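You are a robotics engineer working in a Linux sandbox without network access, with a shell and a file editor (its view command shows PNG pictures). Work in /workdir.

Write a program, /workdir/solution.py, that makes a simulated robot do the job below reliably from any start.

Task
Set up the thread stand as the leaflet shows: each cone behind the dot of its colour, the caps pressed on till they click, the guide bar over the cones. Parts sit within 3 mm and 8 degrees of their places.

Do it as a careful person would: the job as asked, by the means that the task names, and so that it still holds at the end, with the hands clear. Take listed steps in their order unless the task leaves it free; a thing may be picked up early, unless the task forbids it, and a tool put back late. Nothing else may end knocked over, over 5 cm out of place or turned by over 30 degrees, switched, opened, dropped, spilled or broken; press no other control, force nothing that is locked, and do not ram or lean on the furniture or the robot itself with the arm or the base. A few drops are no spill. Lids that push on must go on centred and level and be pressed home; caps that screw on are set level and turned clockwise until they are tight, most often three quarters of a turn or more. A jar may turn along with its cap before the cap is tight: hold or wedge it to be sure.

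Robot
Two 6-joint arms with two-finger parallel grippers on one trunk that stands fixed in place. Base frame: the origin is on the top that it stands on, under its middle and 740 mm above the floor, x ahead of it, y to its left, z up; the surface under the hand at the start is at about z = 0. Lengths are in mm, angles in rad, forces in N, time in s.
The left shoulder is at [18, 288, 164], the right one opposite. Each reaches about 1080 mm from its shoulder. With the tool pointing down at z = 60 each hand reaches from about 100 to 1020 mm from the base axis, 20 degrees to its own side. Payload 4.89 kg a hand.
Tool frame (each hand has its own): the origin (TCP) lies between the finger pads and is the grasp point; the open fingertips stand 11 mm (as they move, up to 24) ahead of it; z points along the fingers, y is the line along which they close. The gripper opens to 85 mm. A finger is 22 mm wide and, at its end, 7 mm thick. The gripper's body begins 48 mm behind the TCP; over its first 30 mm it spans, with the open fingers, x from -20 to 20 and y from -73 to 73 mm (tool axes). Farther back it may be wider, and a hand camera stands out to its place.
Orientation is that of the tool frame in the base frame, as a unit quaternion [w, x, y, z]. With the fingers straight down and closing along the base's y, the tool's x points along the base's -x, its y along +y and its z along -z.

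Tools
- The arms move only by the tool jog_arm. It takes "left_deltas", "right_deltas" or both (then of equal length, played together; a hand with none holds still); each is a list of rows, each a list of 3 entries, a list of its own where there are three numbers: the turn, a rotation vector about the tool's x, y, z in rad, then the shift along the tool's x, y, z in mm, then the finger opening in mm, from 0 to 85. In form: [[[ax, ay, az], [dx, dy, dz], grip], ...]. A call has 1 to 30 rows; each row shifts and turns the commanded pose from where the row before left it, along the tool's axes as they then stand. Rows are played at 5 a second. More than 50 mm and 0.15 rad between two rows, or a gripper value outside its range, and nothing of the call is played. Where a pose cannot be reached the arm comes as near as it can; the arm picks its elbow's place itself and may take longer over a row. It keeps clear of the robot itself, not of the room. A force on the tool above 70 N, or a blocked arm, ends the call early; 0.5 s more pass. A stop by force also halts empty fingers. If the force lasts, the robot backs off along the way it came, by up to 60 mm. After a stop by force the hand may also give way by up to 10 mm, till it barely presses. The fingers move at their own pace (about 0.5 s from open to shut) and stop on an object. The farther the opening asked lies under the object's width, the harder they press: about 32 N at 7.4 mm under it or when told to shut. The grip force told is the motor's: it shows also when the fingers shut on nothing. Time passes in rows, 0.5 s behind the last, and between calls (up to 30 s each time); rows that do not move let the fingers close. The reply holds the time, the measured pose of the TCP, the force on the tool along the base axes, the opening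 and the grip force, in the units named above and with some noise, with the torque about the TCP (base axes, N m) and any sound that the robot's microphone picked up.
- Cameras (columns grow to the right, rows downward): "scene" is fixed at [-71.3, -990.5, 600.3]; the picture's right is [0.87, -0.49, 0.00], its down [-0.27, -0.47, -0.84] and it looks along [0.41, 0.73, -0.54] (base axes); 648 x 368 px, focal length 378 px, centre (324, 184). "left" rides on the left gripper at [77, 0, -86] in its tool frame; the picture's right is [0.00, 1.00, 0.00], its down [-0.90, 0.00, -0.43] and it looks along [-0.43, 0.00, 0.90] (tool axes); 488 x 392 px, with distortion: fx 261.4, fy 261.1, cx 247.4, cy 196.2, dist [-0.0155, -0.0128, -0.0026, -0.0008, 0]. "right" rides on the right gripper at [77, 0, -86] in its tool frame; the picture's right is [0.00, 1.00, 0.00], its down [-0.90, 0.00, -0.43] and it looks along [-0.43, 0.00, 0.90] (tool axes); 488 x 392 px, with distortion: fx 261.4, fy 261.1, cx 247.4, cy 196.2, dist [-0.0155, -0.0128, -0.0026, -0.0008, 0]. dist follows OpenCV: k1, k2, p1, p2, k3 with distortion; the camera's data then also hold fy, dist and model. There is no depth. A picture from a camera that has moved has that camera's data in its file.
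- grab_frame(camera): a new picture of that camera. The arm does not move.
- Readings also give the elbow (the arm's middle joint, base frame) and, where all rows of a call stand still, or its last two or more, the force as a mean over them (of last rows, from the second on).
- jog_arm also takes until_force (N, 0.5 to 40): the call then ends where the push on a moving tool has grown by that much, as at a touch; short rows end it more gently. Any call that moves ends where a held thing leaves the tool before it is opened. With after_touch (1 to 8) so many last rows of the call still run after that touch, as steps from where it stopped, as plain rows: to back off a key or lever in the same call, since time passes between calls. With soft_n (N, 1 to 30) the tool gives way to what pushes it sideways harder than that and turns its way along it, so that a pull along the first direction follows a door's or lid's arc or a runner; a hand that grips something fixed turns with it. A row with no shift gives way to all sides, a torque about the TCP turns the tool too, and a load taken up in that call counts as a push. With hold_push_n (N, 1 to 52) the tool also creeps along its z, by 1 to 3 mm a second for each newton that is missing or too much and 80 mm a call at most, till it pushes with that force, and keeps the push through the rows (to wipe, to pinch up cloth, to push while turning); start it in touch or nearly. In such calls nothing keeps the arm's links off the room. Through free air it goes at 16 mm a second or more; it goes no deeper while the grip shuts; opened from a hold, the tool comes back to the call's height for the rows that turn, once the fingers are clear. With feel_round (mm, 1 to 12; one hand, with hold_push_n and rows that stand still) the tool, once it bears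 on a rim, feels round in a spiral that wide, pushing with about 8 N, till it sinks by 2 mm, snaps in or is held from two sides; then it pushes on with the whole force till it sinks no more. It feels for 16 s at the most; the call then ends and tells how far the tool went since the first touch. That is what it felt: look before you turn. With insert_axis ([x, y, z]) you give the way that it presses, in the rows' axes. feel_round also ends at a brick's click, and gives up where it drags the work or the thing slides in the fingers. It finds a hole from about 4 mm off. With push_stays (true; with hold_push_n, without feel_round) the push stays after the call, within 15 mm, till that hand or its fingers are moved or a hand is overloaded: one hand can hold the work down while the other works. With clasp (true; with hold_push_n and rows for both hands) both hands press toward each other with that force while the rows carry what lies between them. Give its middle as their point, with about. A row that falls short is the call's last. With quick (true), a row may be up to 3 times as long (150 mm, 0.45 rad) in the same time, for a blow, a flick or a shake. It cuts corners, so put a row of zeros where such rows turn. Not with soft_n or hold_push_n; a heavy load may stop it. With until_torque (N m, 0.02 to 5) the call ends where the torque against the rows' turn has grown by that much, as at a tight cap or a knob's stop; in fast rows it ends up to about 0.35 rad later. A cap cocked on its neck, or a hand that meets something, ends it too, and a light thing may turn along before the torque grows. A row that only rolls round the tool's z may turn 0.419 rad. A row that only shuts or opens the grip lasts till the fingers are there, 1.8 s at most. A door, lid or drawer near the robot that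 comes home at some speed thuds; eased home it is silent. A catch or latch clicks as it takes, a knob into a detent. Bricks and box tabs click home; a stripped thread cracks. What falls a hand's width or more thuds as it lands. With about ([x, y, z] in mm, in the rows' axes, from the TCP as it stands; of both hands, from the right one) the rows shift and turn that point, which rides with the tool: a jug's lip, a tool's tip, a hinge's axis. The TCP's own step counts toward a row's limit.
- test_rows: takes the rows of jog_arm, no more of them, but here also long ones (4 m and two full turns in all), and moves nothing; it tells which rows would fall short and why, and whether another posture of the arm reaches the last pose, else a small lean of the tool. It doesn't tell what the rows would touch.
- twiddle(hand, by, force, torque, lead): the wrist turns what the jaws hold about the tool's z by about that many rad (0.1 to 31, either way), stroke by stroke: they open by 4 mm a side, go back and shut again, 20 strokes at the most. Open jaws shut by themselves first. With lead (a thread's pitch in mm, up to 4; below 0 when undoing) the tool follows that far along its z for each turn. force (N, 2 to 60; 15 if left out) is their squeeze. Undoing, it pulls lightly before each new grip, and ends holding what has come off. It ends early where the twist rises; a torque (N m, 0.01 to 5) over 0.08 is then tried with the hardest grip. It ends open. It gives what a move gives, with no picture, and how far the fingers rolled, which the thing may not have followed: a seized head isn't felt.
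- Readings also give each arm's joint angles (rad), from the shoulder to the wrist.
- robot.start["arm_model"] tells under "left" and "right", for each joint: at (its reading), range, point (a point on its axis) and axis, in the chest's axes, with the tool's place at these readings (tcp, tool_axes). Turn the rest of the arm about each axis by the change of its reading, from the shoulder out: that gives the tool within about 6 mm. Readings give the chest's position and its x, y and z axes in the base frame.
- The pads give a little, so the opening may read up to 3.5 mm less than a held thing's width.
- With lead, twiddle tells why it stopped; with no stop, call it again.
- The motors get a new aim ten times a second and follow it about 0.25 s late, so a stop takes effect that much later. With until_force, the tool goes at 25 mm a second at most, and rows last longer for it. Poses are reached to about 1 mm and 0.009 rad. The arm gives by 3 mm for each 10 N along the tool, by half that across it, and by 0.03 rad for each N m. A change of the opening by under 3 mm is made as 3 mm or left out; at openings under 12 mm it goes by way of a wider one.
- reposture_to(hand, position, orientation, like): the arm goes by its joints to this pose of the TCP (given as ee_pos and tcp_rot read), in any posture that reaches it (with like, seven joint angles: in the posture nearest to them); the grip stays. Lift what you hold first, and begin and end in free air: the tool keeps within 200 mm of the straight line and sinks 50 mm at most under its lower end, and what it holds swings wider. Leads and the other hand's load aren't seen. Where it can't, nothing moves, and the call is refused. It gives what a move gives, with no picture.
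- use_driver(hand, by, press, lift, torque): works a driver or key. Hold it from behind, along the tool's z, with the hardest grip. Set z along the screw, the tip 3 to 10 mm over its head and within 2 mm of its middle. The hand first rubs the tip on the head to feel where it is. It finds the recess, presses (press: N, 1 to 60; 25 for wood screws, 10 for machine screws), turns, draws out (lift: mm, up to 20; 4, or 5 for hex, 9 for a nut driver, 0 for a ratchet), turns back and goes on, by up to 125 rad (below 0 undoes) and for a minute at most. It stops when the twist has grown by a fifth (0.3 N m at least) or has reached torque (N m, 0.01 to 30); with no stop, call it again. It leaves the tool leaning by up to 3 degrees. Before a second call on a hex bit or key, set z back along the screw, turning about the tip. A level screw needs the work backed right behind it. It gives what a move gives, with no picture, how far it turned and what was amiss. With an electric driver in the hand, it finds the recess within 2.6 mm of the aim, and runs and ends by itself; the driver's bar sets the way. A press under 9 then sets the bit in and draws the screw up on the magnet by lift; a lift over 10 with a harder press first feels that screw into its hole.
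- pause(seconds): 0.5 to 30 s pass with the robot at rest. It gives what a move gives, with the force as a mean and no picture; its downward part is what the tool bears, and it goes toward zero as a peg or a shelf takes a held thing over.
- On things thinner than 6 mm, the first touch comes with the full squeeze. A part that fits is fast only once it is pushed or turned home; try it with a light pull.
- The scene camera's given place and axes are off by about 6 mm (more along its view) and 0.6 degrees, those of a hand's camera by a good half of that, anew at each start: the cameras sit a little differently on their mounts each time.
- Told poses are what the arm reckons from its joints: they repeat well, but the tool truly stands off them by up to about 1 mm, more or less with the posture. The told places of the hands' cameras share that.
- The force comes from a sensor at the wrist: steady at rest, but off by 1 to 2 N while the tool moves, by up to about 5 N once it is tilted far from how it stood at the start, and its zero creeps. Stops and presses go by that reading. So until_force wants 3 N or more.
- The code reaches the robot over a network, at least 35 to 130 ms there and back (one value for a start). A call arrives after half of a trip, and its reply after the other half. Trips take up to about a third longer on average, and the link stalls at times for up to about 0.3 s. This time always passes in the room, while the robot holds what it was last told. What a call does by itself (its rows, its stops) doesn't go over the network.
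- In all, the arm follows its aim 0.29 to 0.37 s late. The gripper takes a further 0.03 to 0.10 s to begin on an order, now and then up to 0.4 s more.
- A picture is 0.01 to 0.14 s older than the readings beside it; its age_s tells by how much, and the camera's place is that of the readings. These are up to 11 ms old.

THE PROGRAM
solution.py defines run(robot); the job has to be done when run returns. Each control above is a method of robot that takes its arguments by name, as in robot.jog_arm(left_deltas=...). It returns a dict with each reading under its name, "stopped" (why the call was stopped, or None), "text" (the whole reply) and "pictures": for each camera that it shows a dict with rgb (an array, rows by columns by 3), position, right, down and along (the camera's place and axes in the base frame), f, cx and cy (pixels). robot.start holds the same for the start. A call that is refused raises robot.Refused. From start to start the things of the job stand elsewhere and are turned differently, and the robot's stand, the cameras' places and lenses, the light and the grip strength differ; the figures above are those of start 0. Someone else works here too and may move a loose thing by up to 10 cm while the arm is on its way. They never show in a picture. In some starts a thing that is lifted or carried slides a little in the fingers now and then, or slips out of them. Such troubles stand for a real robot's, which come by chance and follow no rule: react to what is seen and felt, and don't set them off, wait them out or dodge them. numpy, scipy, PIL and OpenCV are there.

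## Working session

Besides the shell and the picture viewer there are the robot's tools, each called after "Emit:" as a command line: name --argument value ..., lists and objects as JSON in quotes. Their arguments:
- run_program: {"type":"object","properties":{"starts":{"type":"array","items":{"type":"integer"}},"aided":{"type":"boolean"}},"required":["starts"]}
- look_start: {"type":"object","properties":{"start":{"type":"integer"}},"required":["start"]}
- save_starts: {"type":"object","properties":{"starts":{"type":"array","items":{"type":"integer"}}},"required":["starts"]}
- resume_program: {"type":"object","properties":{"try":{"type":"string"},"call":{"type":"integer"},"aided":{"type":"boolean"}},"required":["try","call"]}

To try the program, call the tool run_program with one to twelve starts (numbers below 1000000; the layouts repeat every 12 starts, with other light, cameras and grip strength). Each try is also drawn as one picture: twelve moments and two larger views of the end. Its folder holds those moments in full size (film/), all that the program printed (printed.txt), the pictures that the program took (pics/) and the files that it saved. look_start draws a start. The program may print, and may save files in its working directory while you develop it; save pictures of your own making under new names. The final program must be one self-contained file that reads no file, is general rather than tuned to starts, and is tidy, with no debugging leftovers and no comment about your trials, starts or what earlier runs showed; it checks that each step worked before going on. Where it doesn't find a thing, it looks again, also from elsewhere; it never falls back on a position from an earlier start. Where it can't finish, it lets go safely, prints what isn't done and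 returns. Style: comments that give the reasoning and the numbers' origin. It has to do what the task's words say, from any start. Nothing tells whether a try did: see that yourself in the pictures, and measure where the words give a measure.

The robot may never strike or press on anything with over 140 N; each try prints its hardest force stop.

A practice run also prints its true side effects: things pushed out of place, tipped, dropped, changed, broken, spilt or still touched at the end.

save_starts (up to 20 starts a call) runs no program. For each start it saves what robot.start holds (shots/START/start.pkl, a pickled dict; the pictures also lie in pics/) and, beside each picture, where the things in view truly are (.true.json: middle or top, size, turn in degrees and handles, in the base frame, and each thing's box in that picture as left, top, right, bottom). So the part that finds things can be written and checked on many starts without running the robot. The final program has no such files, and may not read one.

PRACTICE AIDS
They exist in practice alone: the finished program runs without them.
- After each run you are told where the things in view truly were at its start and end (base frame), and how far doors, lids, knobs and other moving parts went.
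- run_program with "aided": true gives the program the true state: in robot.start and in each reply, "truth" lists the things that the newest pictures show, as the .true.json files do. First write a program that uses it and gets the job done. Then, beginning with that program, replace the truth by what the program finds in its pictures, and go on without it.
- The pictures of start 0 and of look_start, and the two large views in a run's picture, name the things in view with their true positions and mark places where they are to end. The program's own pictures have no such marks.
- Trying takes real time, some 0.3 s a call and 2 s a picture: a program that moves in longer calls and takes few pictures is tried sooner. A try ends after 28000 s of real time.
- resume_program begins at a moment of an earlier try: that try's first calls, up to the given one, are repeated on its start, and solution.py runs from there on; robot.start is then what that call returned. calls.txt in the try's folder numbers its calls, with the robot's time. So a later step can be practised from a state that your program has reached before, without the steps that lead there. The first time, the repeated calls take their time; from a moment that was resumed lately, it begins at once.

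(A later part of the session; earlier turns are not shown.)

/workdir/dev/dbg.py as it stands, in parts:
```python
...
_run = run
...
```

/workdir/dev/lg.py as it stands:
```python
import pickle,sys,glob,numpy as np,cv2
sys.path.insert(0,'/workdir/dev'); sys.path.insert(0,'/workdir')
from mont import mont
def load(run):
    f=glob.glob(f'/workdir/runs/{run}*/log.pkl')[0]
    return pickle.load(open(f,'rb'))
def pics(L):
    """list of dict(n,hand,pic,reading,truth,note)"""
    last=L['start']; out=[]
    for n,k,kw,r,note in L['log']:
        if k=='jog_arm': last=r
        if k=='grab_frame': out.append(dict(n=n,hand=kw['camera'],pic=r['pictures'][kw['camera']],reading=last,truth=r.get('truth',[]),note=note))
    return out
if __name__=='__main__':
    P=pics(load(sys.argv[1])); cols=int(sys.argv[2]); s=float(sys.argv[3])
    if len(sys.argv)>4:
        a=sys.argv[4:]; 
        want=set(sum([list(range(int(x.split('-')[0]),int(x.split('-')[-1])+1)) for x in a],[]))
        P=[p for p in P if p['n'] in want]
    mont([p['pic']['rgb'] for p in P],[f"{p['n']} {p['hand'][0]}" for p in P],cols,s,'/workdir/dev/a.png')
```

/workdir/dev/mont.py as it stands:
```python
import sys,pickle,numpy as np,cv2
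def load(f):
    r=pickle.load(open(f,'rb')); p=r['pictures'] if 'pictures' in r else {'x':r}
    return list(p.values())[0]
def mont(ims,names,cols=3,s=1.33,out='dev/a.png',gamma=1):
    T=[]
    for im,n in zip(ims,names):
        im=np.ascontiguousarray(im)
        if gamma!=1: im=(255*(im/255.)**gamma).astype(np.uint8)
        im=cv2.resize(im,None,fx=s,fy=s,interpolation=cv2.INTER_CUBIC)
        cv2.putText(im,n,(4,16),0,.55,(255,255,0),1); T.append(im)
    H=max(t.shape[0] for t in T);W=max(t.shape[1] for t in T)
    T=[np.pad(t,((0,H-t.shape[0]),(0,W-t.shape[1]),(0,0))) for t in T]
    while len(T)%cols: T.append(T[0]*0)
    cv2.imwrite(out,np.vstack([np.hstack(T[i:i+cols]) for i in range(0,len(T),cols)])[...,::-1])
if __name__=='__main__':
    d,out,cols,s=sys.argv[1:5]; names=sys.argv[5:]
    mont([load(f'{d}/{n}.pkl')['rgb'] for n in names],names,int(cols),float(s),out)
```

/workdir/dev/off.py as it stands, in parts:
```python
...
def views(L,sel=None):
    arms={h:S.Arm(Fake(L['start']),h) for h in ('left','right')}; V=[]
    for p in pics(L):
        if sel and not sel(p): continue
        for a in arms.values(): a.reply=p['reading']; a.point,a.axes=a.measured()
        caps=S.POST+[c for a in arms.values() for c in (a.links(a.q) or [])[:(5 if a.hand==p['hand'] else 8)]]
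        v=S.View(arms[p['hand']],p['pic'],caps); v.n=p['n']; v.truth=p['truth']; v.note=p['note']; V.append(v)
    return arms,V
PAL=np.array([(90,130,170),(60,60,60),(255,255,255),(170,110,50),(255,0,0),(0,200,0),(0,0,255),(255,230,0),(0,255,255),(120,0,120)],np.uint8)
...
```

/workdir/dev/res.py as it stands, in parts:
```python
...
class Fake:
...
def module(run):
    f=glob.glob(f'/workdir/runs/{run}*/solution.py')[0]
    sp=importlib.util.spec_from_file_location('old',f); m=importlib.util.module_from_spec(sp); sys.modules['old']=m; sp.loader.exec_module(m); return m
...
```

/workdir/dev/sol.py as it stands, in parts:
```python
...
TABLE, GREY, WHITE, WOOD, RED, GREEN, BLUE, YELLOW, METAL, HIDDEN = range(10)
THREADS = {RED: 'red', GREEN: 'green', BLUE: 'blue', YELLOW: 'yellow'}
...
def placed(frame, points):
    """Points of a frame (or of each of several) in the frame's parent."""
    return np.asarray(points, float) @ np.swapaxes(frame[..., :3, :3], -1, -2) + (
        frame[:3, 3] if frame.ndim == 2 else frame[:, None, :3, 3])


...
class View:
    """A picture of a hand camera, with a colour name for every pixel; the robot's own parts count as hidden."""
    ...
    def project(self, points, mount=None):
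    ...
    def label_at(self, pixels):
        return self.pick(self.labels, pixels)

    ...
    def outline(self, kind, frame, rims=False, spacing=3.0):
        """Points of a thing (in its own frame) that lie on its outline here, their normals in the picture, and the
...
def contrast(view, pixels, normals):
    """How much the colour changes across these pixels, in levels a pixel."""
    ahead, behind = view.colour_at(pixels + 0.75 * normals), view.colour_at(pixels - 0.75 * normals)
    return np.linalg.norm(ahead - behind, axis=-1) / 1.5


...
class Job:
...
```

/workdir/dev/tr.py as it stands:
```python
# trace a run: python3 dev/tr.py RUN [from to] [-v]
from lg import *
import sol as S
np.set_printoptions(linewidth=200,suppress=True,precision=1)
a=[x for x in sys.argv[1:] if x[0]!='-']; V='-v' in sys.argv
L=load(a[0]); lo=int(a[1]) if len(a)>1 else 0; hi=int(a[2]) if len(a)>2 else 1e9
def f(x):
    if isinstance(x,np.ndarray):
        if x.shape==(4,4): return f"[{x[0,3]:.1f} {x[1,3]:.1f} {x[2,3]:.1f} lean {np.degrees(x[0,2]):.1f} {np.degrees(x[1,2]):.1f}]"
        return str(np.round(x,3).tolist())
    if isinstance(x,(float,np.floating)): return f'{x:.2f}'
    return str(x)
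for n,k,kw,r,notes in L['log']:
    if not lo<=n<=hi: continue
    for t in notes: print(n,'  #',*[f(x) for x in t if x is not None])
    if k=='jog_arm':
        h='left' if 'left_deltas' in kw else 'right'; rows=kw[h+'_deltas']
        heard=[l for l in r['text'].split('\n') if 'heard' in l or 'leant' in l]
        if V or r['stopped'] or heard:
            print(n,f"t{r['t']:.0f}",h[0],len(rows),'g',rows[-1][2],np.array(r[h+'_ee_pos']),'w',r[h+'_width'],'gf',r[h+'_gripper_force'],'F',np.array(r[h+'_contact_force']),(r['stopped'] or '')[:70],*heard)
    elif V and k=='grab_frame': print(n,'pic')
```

```bash
cd /workdir; cat dev/off.py dev/tt.py dev/st.py; cat dev/xr.py | cut -c1-300
```

```text
from lg import *
import sol as S
np.set_printoptions(linewidth=200,suppress=True,precision=2)
class Fake:
    def __init__(s,start): s.start=start
def views(L,sel=None):
    arms={h:S.Arm(Fake(L['start']),h) for h in ('left','right')}; V=[]
    for p in pics(L):
        if sel and not sel(p): continue
        for a in arms.values(): a.reply=p['reading']; a.point,a.axes=a.measured()
        caps=S.POST+[c for a in arms.values() for c in (a.links(a.q) or [])[:(5 if a.hand==p['hand'] else 8)]]
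        v=S.View(arms[p['hand']],p['pic'],caps); v.n=p['n']; v.truth=p['truth']; v.note=p['note']; V.append(v)
    return arms,V
PAL=np.array([(90,130,170),(60,60,60),(255,255,255),(170,110,50),(255,0,0),(0,200,0),(0,0,255),(255,230,0),(0,255,255),(120,0,120)],np.uint8)
def draw(v,things,s=2,rims=True,gamma=1):
    im=cv2.resize((255*(v.rgb/255)**gamma).astype(np.uint8),None,fx=s,fy=s,interpolation=cv2.INTER_CUBIC)
    for t in things:
        P,N,C=v.outline(t.kind,t.frame,rims)
        uv=v.project(S.placed(t.frame,P))
        for u in uv[v.label_at(uv)!=S.HIDDEN]: cv2.circle(im,tuple(np.round(((u+.5)*s-.5)*16).astype(int)),10,(255,0,255),-1,cv2.LINE_AA,4)
    return im
KIND={'felt pad':'pad','cone holder':'holder','spool cap':'cap','square mast':'mast','thread guide bar':'bar','thread stand base':'stand',**{f'{c} thread cone':c for c in S.THREADS.values()}}
def true_things(T):
    out=[]
    for t in T:
        if t['name'] not in KIND: continue
        k=KIND[t['name']]; y=np.radians(t['yaw']+90); p=np.array([*t['centre'][:2],t['foot_top_z'][0]]); ex=np.array([np.cos(y),np.sin(y),0])
        if k=='bar': p=p+25.5*ex
        if k=='stand': p=p-51*ex
        out.append(S.Thing(k,S.upright(p,y)))
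    return out
def all_truth(L):
    T=[]
    for n,k,kw,r,_ in L['log']:
        for t in r.get('truth',[]):
            if not any(t['name']==u['name'] and np.linalg.norm(np.array(t['centre'])-u['centre'])<10 for u in T): T.append(t)
    return T
if __name__=='__main__':
    import time; t=time.time()
    L=load(sys.argv[1]); arms,V=views(L); print(time.time()-t,[a.table_tint for a in arms.values()])
    V=[V[i] for i in (0,3,4,6,10,11)]
    mont([PAL[v.labels] for v in V]+[np.where((v.labels==S.HIDDEN)[...,None],v.rgb*.8+[50,0,50],v.rgb).astype(np.uint8) for v in V[:2]],[str(v.n) for v in V+V[:2]],4,1,'/workdir/dev/a.png')
# tt.py RUN kind lo hi : tool and nearest true thing per jog
from lg import *
from scipy.spatial.transform import Rotation as R
NAME={'pad':'felt pad','holder':'cone holder','cap':'spool cap','mast':'square mast','bar':'thread guide bar',**{c:c+' thread cone' for c in('red','green','blue','yellow')}}
L=load(sys.argv[1]); print('==',*sys.argv[1:])
for n,k,kw,r,notes in L['log']:
    if int(sys.argv[3])<=n<=int(sys.argv[4]):
        for t in notes:
            if t[0]=='load': print('   load',np.round(t[3],2),round(t[4],2))
        if k=='jog_arm':
            h='left' if 'left_deltas' in kw else 'right'; p=np.array(r[h+'_ee_pos']); T=[u for u in r.get('truth',[]) if u['name']==NAME[sys.argv[2]]]
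            u=min(T,key=lambda u:np.linalg.norm(p-u['centre'])) if T else None
            w,x,y,z=r[h+'_tcp_rot']; M=R.from_quat([x,y,z,w]).as_matrix()
            print(n,f"t{r['t']:.1f}",h[0],len(kw[h+'_deltas']),p.round().astype(int),f"tilt{np.arccos(-M[2,2]):.2f} w{r[h+'_width']} f{r[h+'_gripper_force']} Fz{r[h+'_contact_force'][2]}",u and ((u['centre']-p).round().astype(int).tolist(),u['tilt']),(r['stopped'] or '').split('): ')[-1][:20])
from lg import *
import collections,os
D=collections.defaultdict(list)
for run in sorted(sum([glob.glob('/workdir/runs/'+a+'*') for a in sys.argv[1:]],[])):
    for n,k,kw,r,notes in load(os.path.basename(run))['log']:
        for t in notes:
            kind='cone' if t[1] in('red','green','blue','yellow') else t[1]
            if t[0]=='check': D['check match',kind].append(t[3]); D['check share',kind].append(t[5]); D['check dz',kind].append(t[4][2])
            if t[0]=='load': D['load share',kind].append(t[4])
            if t[0]=='seat': D['seat',kind].append(t[2])
            if t[0]=='locate' and len(t)>4:
                if kind!='mast': D['locate match',kind].append(t[3])
                D['locate share',kind].append(t[4])
for k in sorted(D):
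    v=np.sort(D[k]); print(*k,len(v),'low',' '.join(f'{x:.2f}' for x in v[:9]),f'| med {np.median(v):.2f} max {v[-1]:.2f}')

_S = {'arms': [([3.069443634948063, -1.2490543631637931, -0.9131172012539198, 0.005945950128984037, 0.00218265372224005, -0.008183565500223693], [-0.07502508163452148, -0.005367279052734375], 4.929889678955078), ([1.0255218014638925, -0.8556472592573322, 5.241886980850421, 0.004585142827859693, -2.9
def _ready(j):
    T = lambda t: t and Thing(t[0], np.array(t[1]))
    for a, (m, t, l) in zip(j.arms, _S['arms']): a.mount, a.table_tint, a.table_light = np.array(m), np.array(t, np.float32), l
    j.active = j.arms[_S['active']]; j.stand = T(_S['stand']); j.leaflet = T(_S['leaflet']); j.colours = _S['colours']
    j.loose = [T(t) for t in _S['loose']]; j.fitted = [T(t) for t in _S['fitted']]
Job.get_ready = _ready
_steps = Job.steps
Job.steps = lambda j: _steps(j)[len(_S['fitted']):18]
```

View /workdir/start0/pics/000_scene.png

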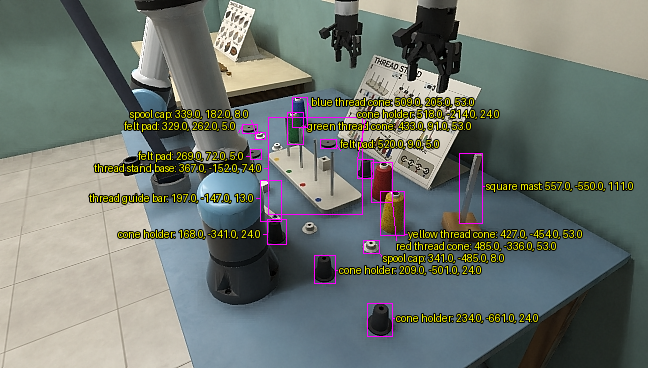

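```bash
cd /workdir; ls runs/018_start42 runs/018_start42/film; python3 dev/ev.py 018_start42 018_start46 018_start41 018_start44; cat runs/018_start42/printed.txt
```

```text
runs/018_start42:
calls.txt
film
film.png
log.pkl
pics
printed.txt
solution.py

runs/018_start42/film:
00_0s.png
01_44s.png
02_99s.png
03_139s.png
04_200s.png
05_283s.png
06_438s.png
07_604s.png
08_750s.png
09_878s.png
10_1082s.png
11_1266s.png
== 018_start42
194 T the pad slipped out of the fingers | tcp [132, 210, 65] ([127, 210, 5], 0)
410 T the pad slipped out of the fingers | tcp [323, -93, 106] ([321, -93, 23], 0)
669 seat red 5.6 0
669 T the red stops 5.6 mm over its seat | tcp [323, -91, 132] ([322, -92, 84], 0)
771 heard: thud
774 T the yellow slipped out of the fingers | tcp [479, -165, 266] ([486, -254, 53], 0)
1152 peck mast (0, 0) [ 0.4  0.3 16.9]
1158 peck mast (0, 0) [ 0.7  0.5 17.2]
1164 peck mast (2, 0) [ 2.   0.3 17.4]
1170 peck mast (-2, 0) [-2.7 -0.3 17.3]
1176 peck mast (1, 1.8) [ 0.7  1.7 17.6]
1178 load mast [-1.66  0.19 -0.42  0.01] 0.64
1182 peck mast (-1, -1.8) [-0.1 -1.6 17.9]
1188 peck mast (1, -1.8) [ 0.6 -2.  17.7]
1194 peck mast (-1, 1.8) [-1.4  1.6 17.8]
1200 peck mast (4, 0) [ 4.3  0.4 18.1]
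1206 peck mast (-4, 0) [-4.2  0.3 17.5]
1207 T the mast does not go in | tcp [369, -49, 269] ([367, -50, 161], 1)
1280 T the fingers shut to 0.0 mm on the mast | tcp [372, -470, 200] ([481, -492, 26], 101)
1328 T the fingers shut to 0.0 mm on the mast | tcp [371, -469, 200] ([481, -492, 26], 101)
1376 T the fingers shut to 0.0 mm on the mast | tcp [372, -469, 200] ([481, -492, 26], 101)
1424 T the fingers shut to 0.0 mm on the mast | tcp [372, -470, 200] ([481, -492, 26], 101)
1472 T the fingers shut to 0.0 mm on the mast | tcp [372, -470, 200] ([481, -492, 26], 101)
== 018_start46
112 heard: thud
115 T the pad slipped out of the fingers | tcp [330, -79, 169] ([325, -77, 23], 0)
388 T the holder is not where it was | tcp [498, -453, 54] ([532, -396, 24], 0)
612 T the green slipped out of the fingers | tcp [487, 175, 136] ([486, 177, 53], 0)
719 T the cap slipped out of the fingers | tcp [192, -262, 71] ([279, 304, 8], 0)
== 018_start41
101 T the pad is not where it was | tcp [123, 147, 22] ([135, 216, 5], 0)
201 T the pad slipped out of the fingers | tcp [362, 475, 63] ([362, 474, 5], 0)
351 T the holder sticks on its pin | tcp [402, 132, 131] ([396, 131, 99], 1)
== 018_start44
pad: the pad slipped out of the fingers
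pad: the pad slipped out of the fingers
red: the red stops 5.6 mm over its seat
yellow: the yellow slipped out of the fingers
mast: the mast does not go in
mast: the fingers shut to 0.0 mm on the mast
mast: the fingers shut to 0.0 mm on the mast
mast: the fingers shut to 0.0 mm on the mast
mast: the fingers shut to 0.0 mm on the mast
mast: the fingers shut to 0.0 mm on the mast
not done: the mast could not be fitted
cpu 68
```

```bash
cd /workdir; python3 dev/tt.py 018_start42 mast 1128 1166; python3 dev/tt.py 018_start42 red 645 670; python3 dev/lg.py 018_start42 3 1.0 1130-1160
```

```text
== 018_start42 mast 1128 1166
   load [ 0.35  0.23 -0.31  0.  ] 0.85
1129 t881.1 l 11 [322  77 166] tilt0.01 w20.9 f44.4 Fz1.2 ([48, -548, -55], 0) the force on the too
1130 t882.6 l 3 [322  77 166] tilt0.00 w33.6 f0.1 Fz0.9 ([48, -548, -55], 0) 
1132 t884.4 l 5 [272  78 221] tilt0.00 w33.6 f0.0 Fz-0.3 ([98, -549, -110], 0) 
1135 t889.2 l 19 [420 521 427] tilt0.01 w33.6 f0.1 Fz-0.1 ([-50, -992, -316], 0) 
1137 t891.4 r 7 [ 371 -470  272] tilt0.01 w30.4 f0.1 Fz0.0 ([-1, -1, -161], 0) 
1139 t892.5 r 1 [ 371 -470  256] tilt0.01 w30.4 f0.0 Fz0.2 ([-1, 0, -145], 0) 
1140 t895.6 r 12 [ 371 -471  201] tilt0.01 w30.4 f0.1 Fz-0.1 ([-1, 0, -90], 0) 
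1142 t897.3 r 3 [ 371 -471  202] tilt0.01 w11.9 f44.0 Fz0.3 ([-1, 0, -90], 0) 
1143 t898.6 r 3 [ 371 -471  202] tilt0.00 w11.9 f43.9 Fz0.4 ([-1, 0, -90], 0) 
1144 t900.3 r 5 [ 371 -471  241] tilt0.01 w11.9 f43.4 Fz-1.4 ([-1, 0, -108], 0) 
1146 t904.3 r 16 [377 -50 270] tilt0.01 w11.9 f43.4 Fz-1.1 ([-1, 0, -107], 0) 
   load [-0.95 -0.23 -0.06 -0.01] 0.67
1148 t905.4 r 1 [376 -50 266] tilt0.01 w11.9 f44.0 Fz-0.7 ([-2, 0, -107], 1) 
1149 t906.5 r 1 [377 -50 264] tilt0.01 w11.9 f44.0 Fz1.2 ([-2, 0, -107], 1) the force on the too
1150 t907.6 r 2 [377 -49 265] tilt0.01 w11.9 f43.9 Fz1.0 ([-2, 0, -108], 1) the force on the too
1151 t908.8 r 8 [377 -50 264] tilt0.01 w11.9 f44.0 Fz0.8 ([-2, 0, -108], 1) the force on the too
1152 t909.8 r 1 [377 -49 269] tilt0.02 w11.9 f43.8 Fz-1.0 ([-2, -2, -107], 1) 
   load [-1.35  0.17 -0.27  0.  ] 0.79
1154 t910.8 r 1 [375 -49 265] tilt0.01 w11.9 f43.6 Fz-1.1 ([-1, -2, -107], 1) 
1155 t911.9 r 1 [375 -48 264] tilt0.01 w11.9 f43.9 Fz0.8 ([-2, -2, -108], 1) the force on the too
1156 t913.0 r 2 [375 -49 264] tilt0.01 w11.9 f43.6 Fz0.8 ([-2, -1, -108], 1) the force on the too
1157 t914.3 r 8 [375 -49 264] tilt0.01 w11.9 f44.2 Fz0.3 ([-1, -1, -108], 1) the force on the too
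1158 t915.2 r 1 [375 -49 269] tilt0.01 w11.9 f43.3 Fz-1.4 ([-2, -1, -107], 1) 
   load [-0.22 -0.78 -0.02 -0.  ] 0.72
1160 t916.2 r 1 [377 -49 265] tilt0.02 w11.9 f43.7 Fz-0.7 ([-2, -1, -107], 1) 
1161 t917.4 r 1 [378 -49 265] tilt0.02 w11.9 f44.0 Fz0.6 ([-3, -1, -108], 1) the force on the too
1162 t918.5 r 2 [378 -49 265] tilt0.02 w11.9 f43.9 Fz1.0 ([-3, -1, -108], 1) the force on the too
1163 t919.7 r 8 [378 -49 265] tilt0.02 w11.9 f43.5 Fz0.4 ([-3, -1, -108], 1) the force on the too
1164 t920.6 r 1 [377 -49 269] tilt0.02 w11.9 f44.0 Fz-1.4 ([-2, -1, -107], 1) 
   load [-0.26 -0.05 -0.02 -0.  ] 0.79
1166 t921.6 r 1 [372 -49 265] tilt0.02 w11.9 f43.6 Fz-0.8 ([-2, 0, -107], 1) 
== 018_start42 red 645 670
645 t503.0 l 6 [ 272 -178  220] tilt0.01 w58.9 f0.0 Fz-0.6 ([118, -137, -168], 0) 
648 t510.6 l 30 [418 520 432] tilt0.01 w58.9 f0.1 Fz-0.3 ([-28, -835, -378], 0) 
649 t511.5 l 1 [419 520 432] tilt0.01 w58.9 f0.1 Fz0.0 ([-29, -835, -379], 0) 
651 t515.1 r 13 [ 389 -314  165] tilt0.00 w57.7 f0.1 Fz-0.3 ([1, -1, -112], 0) 
653 t516.1 r 1 [ 390 -315  150] tilt0.00 w57.7 f0.1 Fz0.1 ([0, 0, -97], 0) 
654 t519.0 r 11 [ 391 -315   95] tilt0.00 w57.7 f0.0 Fz-0.2 ([-1, 0, -42], 0) 
656 t520.7 r 3 [ 390 -315   95] tilt0.00 w43.5 f43.9 Fz-0.1 ([-1, -1, -42], 0) 
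657 t522.0 r 3 [ 390 -315   95] tilt0.00 w43.5 f43.6 Fz0.1 ([-1, -1, -42], 0) 
658 t523.8 r 5 [ 390 -315  134] tilt0.00 w43.5 f43.9 Fz-1.5 ([-2, -1, -42], 0) 
660 t526.8 r 11 [322 -92 266] tilt0.00 w43.5 f43.4 Fz-1.1 ([0, -1, -42], 0) 
   load [ 0.15 -0.41 -0.04  0.01] 0.67
662 t527.8 r 1 [322 -92 262] tilt0.01 w43.5 f44.5 Fz-1.0 ([0, -1, -42], 0) 
663 t528.8 r 1 [321 -92 256] tilt0.01 w43.5 f43.6 Fz-1.0 ([0, 0, -43], 0) 
664 t529.8 r 1 [322 -92 248] tilt0.01 w43.5 f44.1 Fz-0.8 ([0, 0, -42], 0) 
665 t532.1 r 8 [322 -92 237] tilt0.01 w43.5 f43.4 Fz-1.0 ([0, 0, -42], 0) 
   load [-0.13  0.1  -0.    0.  ] 0.69
667 t537.2 r 21 [322 -91 132] tilt0.01 w42.3 f40.0 Fz-1.4 ([0, -1, -48], 0) 
668 t538.5 r 11 [323 -91 132] tilt0.01 w42.3 f39.9 Fz0.3 ([-1, -1, -48], 0) the force on the too
670 t539.9 r 3 [323 -91 132] tilt0.01 w42.3 f39.7 Fz-0.2 ([-1, -1, -48], 0) 
```

View /workdir/dev/a.png

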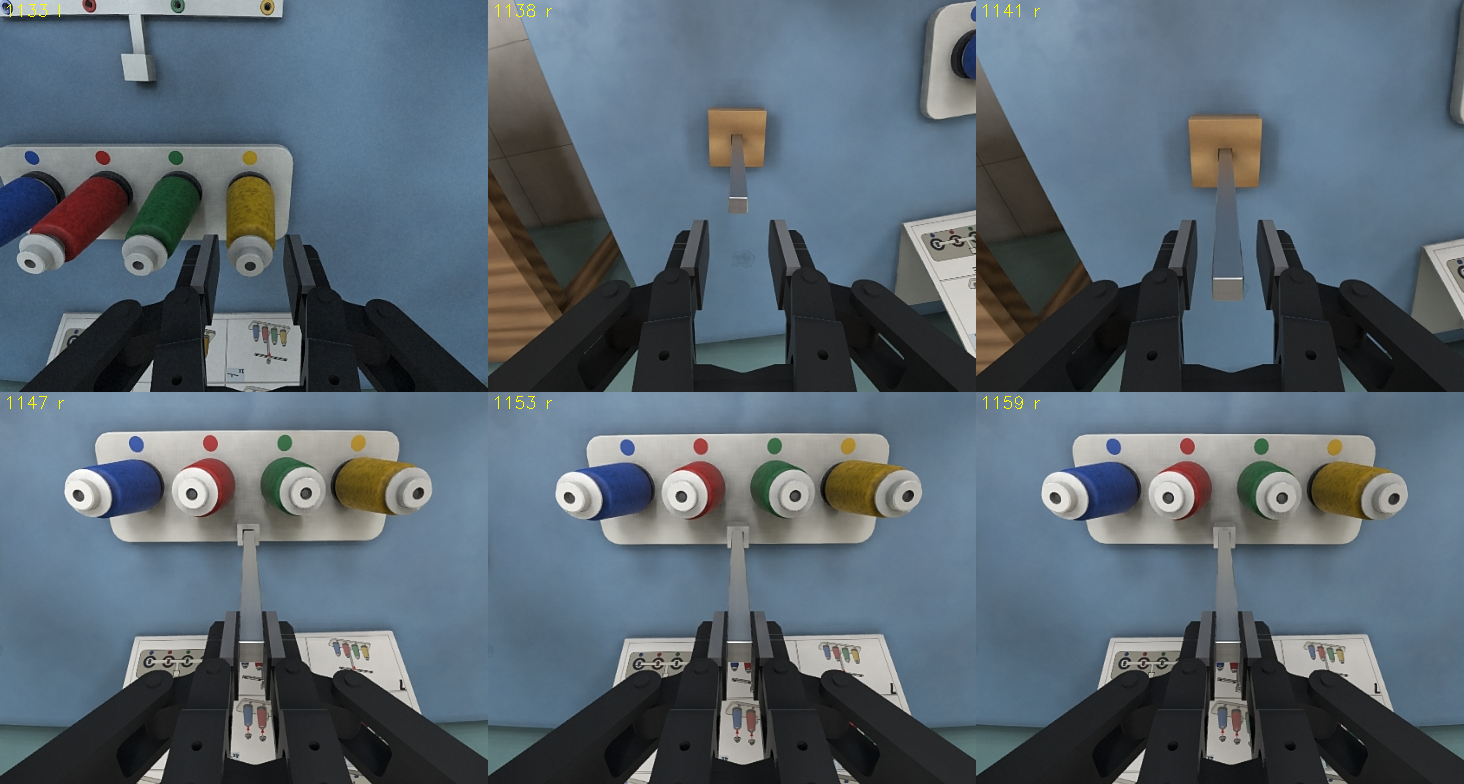

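```bash
cd /workdir; python3 dev/tr.py 018_start42 1235 1330 | grep -v '^.* t[0-9]' ; cat > dev/t6.py <<'E'
from lg import *
ims=[];lab=[]
for run,ns in (('018_start42',None),('018_start43',None),('018_start44',None),('018_start45',None),('018_start47',None)):
    L=load(run); P=pics(L); byn={p['n']:p for p in P}
    for n,k,kw,r,notes in L['log']:
        for t in notes:
            if t[0]=='locate' and t[1]=='mast' and abs(t[2][2,3]-18)<3 and len(ims)<9:
                p=max((p for p in P if p['n']<n),key=lambda p:p['n']); 
                if run[-2:]=='42' and ims: continue
                ims.append(p['pic']['rgb']); lab.append(f"{run[-2:]} {p['n']} {t[4]:.2f}")
    if run[-2:]=='42':
        for p in P:
            if 1235<=p['n']<=1280 and p['n'] in (1237,1240,1243,1246,1249,1276): ims.append(p['pic']['rgb']); lab.append(str(p['n']))
mont(ims,lab,3,1,'/workdir/dev/a.png')
E
python3 dev/t6.py
```

```text
1269   # locate mast [377.0 -50.4 18.4 lean 0.2 -0.2] [0.003, 0.004] 0.38
1274   # locate block [370.5 -471.1 0.1 lean 0.0 0.0] 0.90 0.73
1274   # locate mast [370.5 -471.1 6.1 lean 0.4 0.4] [-0.008, 0.005] 0.50
1277   # locate block [369.9 -470.9 0.3 lean 0.0 0.0] 0.91 0.90
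1277   # locate mast [369.9 -470.9 6.3 lean -0.5 -0.4] [0.009, -0.008] 0.37
1280   # trouble mast the fingers shut to 0.0 mm on the mast
1317   # locate mast [377.0 -50.4 18.2 lean 0.2 -0.3] [0.005, 0.004] 0.37
1322   # locate block [370.4 -470.8 0.1 lean 0.0 0.0] 0.90 0.73
1322   # locate mast [370.4 -470.8 6.1 lean 0.3 0.5] [-0.01, 0.003] 0.45
1325   # locate block [369.7 -470.8 0.3 lean 0.0 0.0] 0.91 0.94
1325   # locate mast [369.7 -470.8 6.3 lean -0.8 -0.0] [0.003, -0.013] 0.36
1328   # trouble mast the fingers shut to 0.0 mm on the mast
```

View /workdir/dev/a.png

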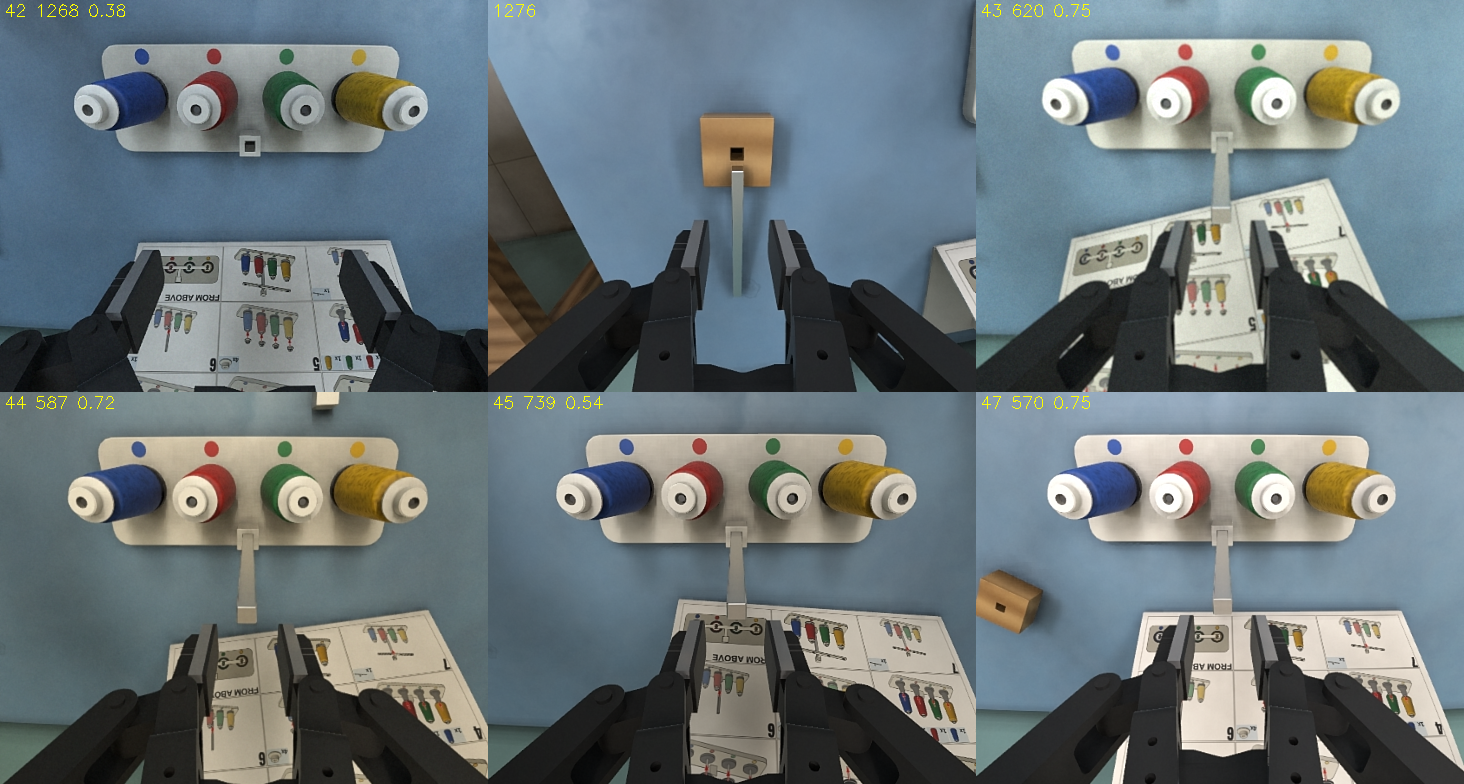

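```bash
cd /workdir; cat > dev/col.py <<'E'
# replays runs and collects the views of measure_load / mast checks for offline tests
import sys,pickle,os,glob,io,contextlib,numpy as np
sys.path.insert(0,'/workdir/dev')
from res import *
out=[]
def pack(v):
    d={k:x for k,x in v.__dict__.items() if k not in('arm','smooth')}; d['rgb']=d['rgb'].astype(np.uint8); d['mount']=v.arm.mount.copy(); d['width']=v.arm.width; return d
for run in sys.argv[2:]:
    L=load(run); m=module(run); F=Fake(L); ml=m.Job.measure_load; lm=m.Job.locate_mast
    def hook(view):
        ml(view); out.append(('load',run,F.n,pack(view),view.arm.load.kind,view.arm.load.frame.copy()))
    def hook2(view,frame):
        t=lm(view,frame); out.append(('mast',run,F.n,pack(view),'mast',frame.copy())); return t
    m.Job.measure_load=staticmethod(hook); m.Job.locate_mast=staticmethod(hook2)
    try:
        with contextlib.redirect_stdout(io.StringIO()) as s: m._run(F)
    except Stop: print(s.getvalue()[-80:])
    print(run,len(out))
pickle.dump(out,open(sys.argv[1],'wb'))
E
(python3 dev/col.py /tmp/c1.pkl 018_start37 018_start40 018_start41 018_start42 & python3 dev/col.py /tmp/c2.pkl 018_start43 018_start44 018_start45 018_start46 018_start47; wait) 2>&1 | tail -12
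```

```text
018_start37 39
018_start40 78
018_start41 119
018_start42 180
018_start43 40
018_start44 79
018_start45 119
018_start46 157
018_start47 196
```

```bash
cd /workdir; cat > dev/t7.py <<'E'
import sys,pickle,numpy as np,cv2,collections,types
sys.path.insert(0,'/workdir/dev')
import sol as S
from sol import *
np.set_printoptions(linewidth=200,suppress=True,precision=2)
def unpack(d):
    v=View.__new__(View); v.__dict__.update(d); v.rgb=d['rgb'].astype(np.float32); v.smooth=cv2.GaussianBlur(v.rgb,(0,0),.8)
    v.arm=types.SimpleNamespace(mount=d['mount'],width=d['width']); return v
D=pickle.load(open('/tmp/c1.pkl','rb'))+pickle.load(open('/tmp/c2.pkl','rb'))
def scores(view,kind,frame,full=8,base=.4,tol=(-.7,0,.7)):
    slides=np.arange(-6,26,.5)
    frames=np.repeat(frame[None],len(slides),0); frames[:,2,3]-=slides
    points,normals,_=view.outline(kind,frames[len(slides)//3],rims=True,spacing=2)
    pixels=view.project(placed(frames,points))
    strength=np.max([contrast(view,pixels+o*normals,normals) for o in tol],0)
    vis=view.label_at(pixels)!=HIDDEN
    return slides,((np.clip(strength/full,0,1)-base)*vis).sum(1)
if __name__=='__main__':
  for full,base in ((8,.4),(15,.3),(25,.3)):
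    R=collections.defaultdict(list)
    for what,run,n,d,kind,load in D:
        if what!='load' or (run=='018_start42' and kind=='mast'): continue
        v=unpack(d); f=v.tool@load@np.diag([1,v.arm.width/54 if kind=='pad' else 1,1,1])
        for up in (0,12):
            g=f.copy(); g[2,3]+=up
            s,c=scores(v,kind,g,full,base)
            R['cone' if kind in THREADS.values() else kind,up].append(s[c.argmax()]-up)
    for k in sorted(R):
        e=np.array(R[k]); print(full,base,k,len(e),'bad',np.sort(e[np.abs(e)>2]))
E
dev/build.sh; python3 dev/t7.py
```

```text
8 0.4 ('bar', 0) 16 bad []
8 0.4 ('bar', 12) 16 bad []
8 0.4 ('cap', 0) 73 bad [ 2.5 21.5 25.  25.5]
8 0.4 ('cap', 12) 73 bad [2.5 2.5]
8 0.4 ('cone', 0) 74 bad []
8 0.4 ('cone', 12) 74 bad []
8 0.4 ('holder', 0) 74 bad [ 3.   3.5  3.5  5.   5.5  7.  10.5]
8 0.4 ('holder', 12) 74 bad [2.5 3.  6.  6.  8. ]
8 0.4 ('mast', 0) 17 bad [12.5]
8 0.4 ('mast', 12) 17 bad [13.]
8 0.4 ('pad', 0) 71 bad [2.5 2.5 2.5 2.5 2.5 2.5 2.5 2.5 2.5 2.5 2.5 3.  3.  3.5 3.5 4.5]
8 0.4 ('pad', 12) 71 bad [2.5 2.5 2.5 2.5 2.5 2.5 2.5 2.5 2.5 2.5 2.5 3.  3.  3.5 3.5 4.5]
15 0.3 ('bar', 0) 16 bad []
15 0.3 ('bar', 12) 16 bad []
15 0.3 ('cap', 0) 73 bad []
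15 0.3 ('cap', 12) 73 bad [2.5]
15 0.3 ('cone', 0) 74 bad []
15 0.3 ('cone', 12) 74 bad []
15 0.3 ('holder', 0) 74 bad [3.  3.  4.5 4.5 5.  6.5]
15 0.3 ('holder', 12) 74 bad [2.5 3.5 6.  6.  7. ]
15 0.3 ('mast', 0) 17 bad [12.5 13.  13.5]
15 0.3 ('mast', 12) 17 bad [11. 12. 12.]
15 0.3 ('pad', 0) 71 bad [2.5 2.5 2.5 2.5 3.  4. ]
15 0.3 ('pad', 12) 71 bad [2.5 2.5 2.5 2.5 3.  4. ]
25 0.3 ('bar', 0) 16 bad []
25 0.3 ('bar', 12) 16 bad []
25 0.3 ('cap', 0) 73 bad []
25 0.3 ('cap', 12) 73 bad []
25 0.3 ('cone', 0) 74 bad []
25 0.3 ('cone', 12) 74 bad []
25 0.3 ('holder', 0) 74 bad [2.5 3.  4.5 5.  5.5 6.5]
25 0.3 ('holder', 12) 74 bad [2.5 2.5 3.  6.  6.  6.5]
25 0.3 ('mast', 0) 17 bad [10.  10.5 11.  12.  12.5 13. ]
25 0.3 ('mast', 12) 17 bad [10.  10.5 11.  12.  12. ]
25 0.3 ('pad', 0) 71 bad [3.]
25 0.3 ('pad', 12) 71 bad [2.5 3. ]
```

```bash
cd /workdir; cat > dev/t8.py <<'E'
from off import *
L=load('018_start42'); arms,V=views(L,lambda p:p['n']<40 or 1236<p['n']<1277)
V=[v for v in V if v.n>1236]; ims=[];lab=[]
for v in V:
    u=v.project(np.array([481,-492,26.]))
    if 20<u[0]<468 and 20<u[1]<372:
        x,y=np.clip(u.astype(int)-80,0,[328,232]); ims+=[v.rgb[y:y+160,x:x+160].astype(np.uint8),PAL[v.labels][y:y+160,x:x+160]]; lab+=[str(v.n),'']
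mont(ims,lab,6,1.5,'/workdir/dev/a.png')
E
cd dev; python3 t8.py
```

```text
(no output)
```

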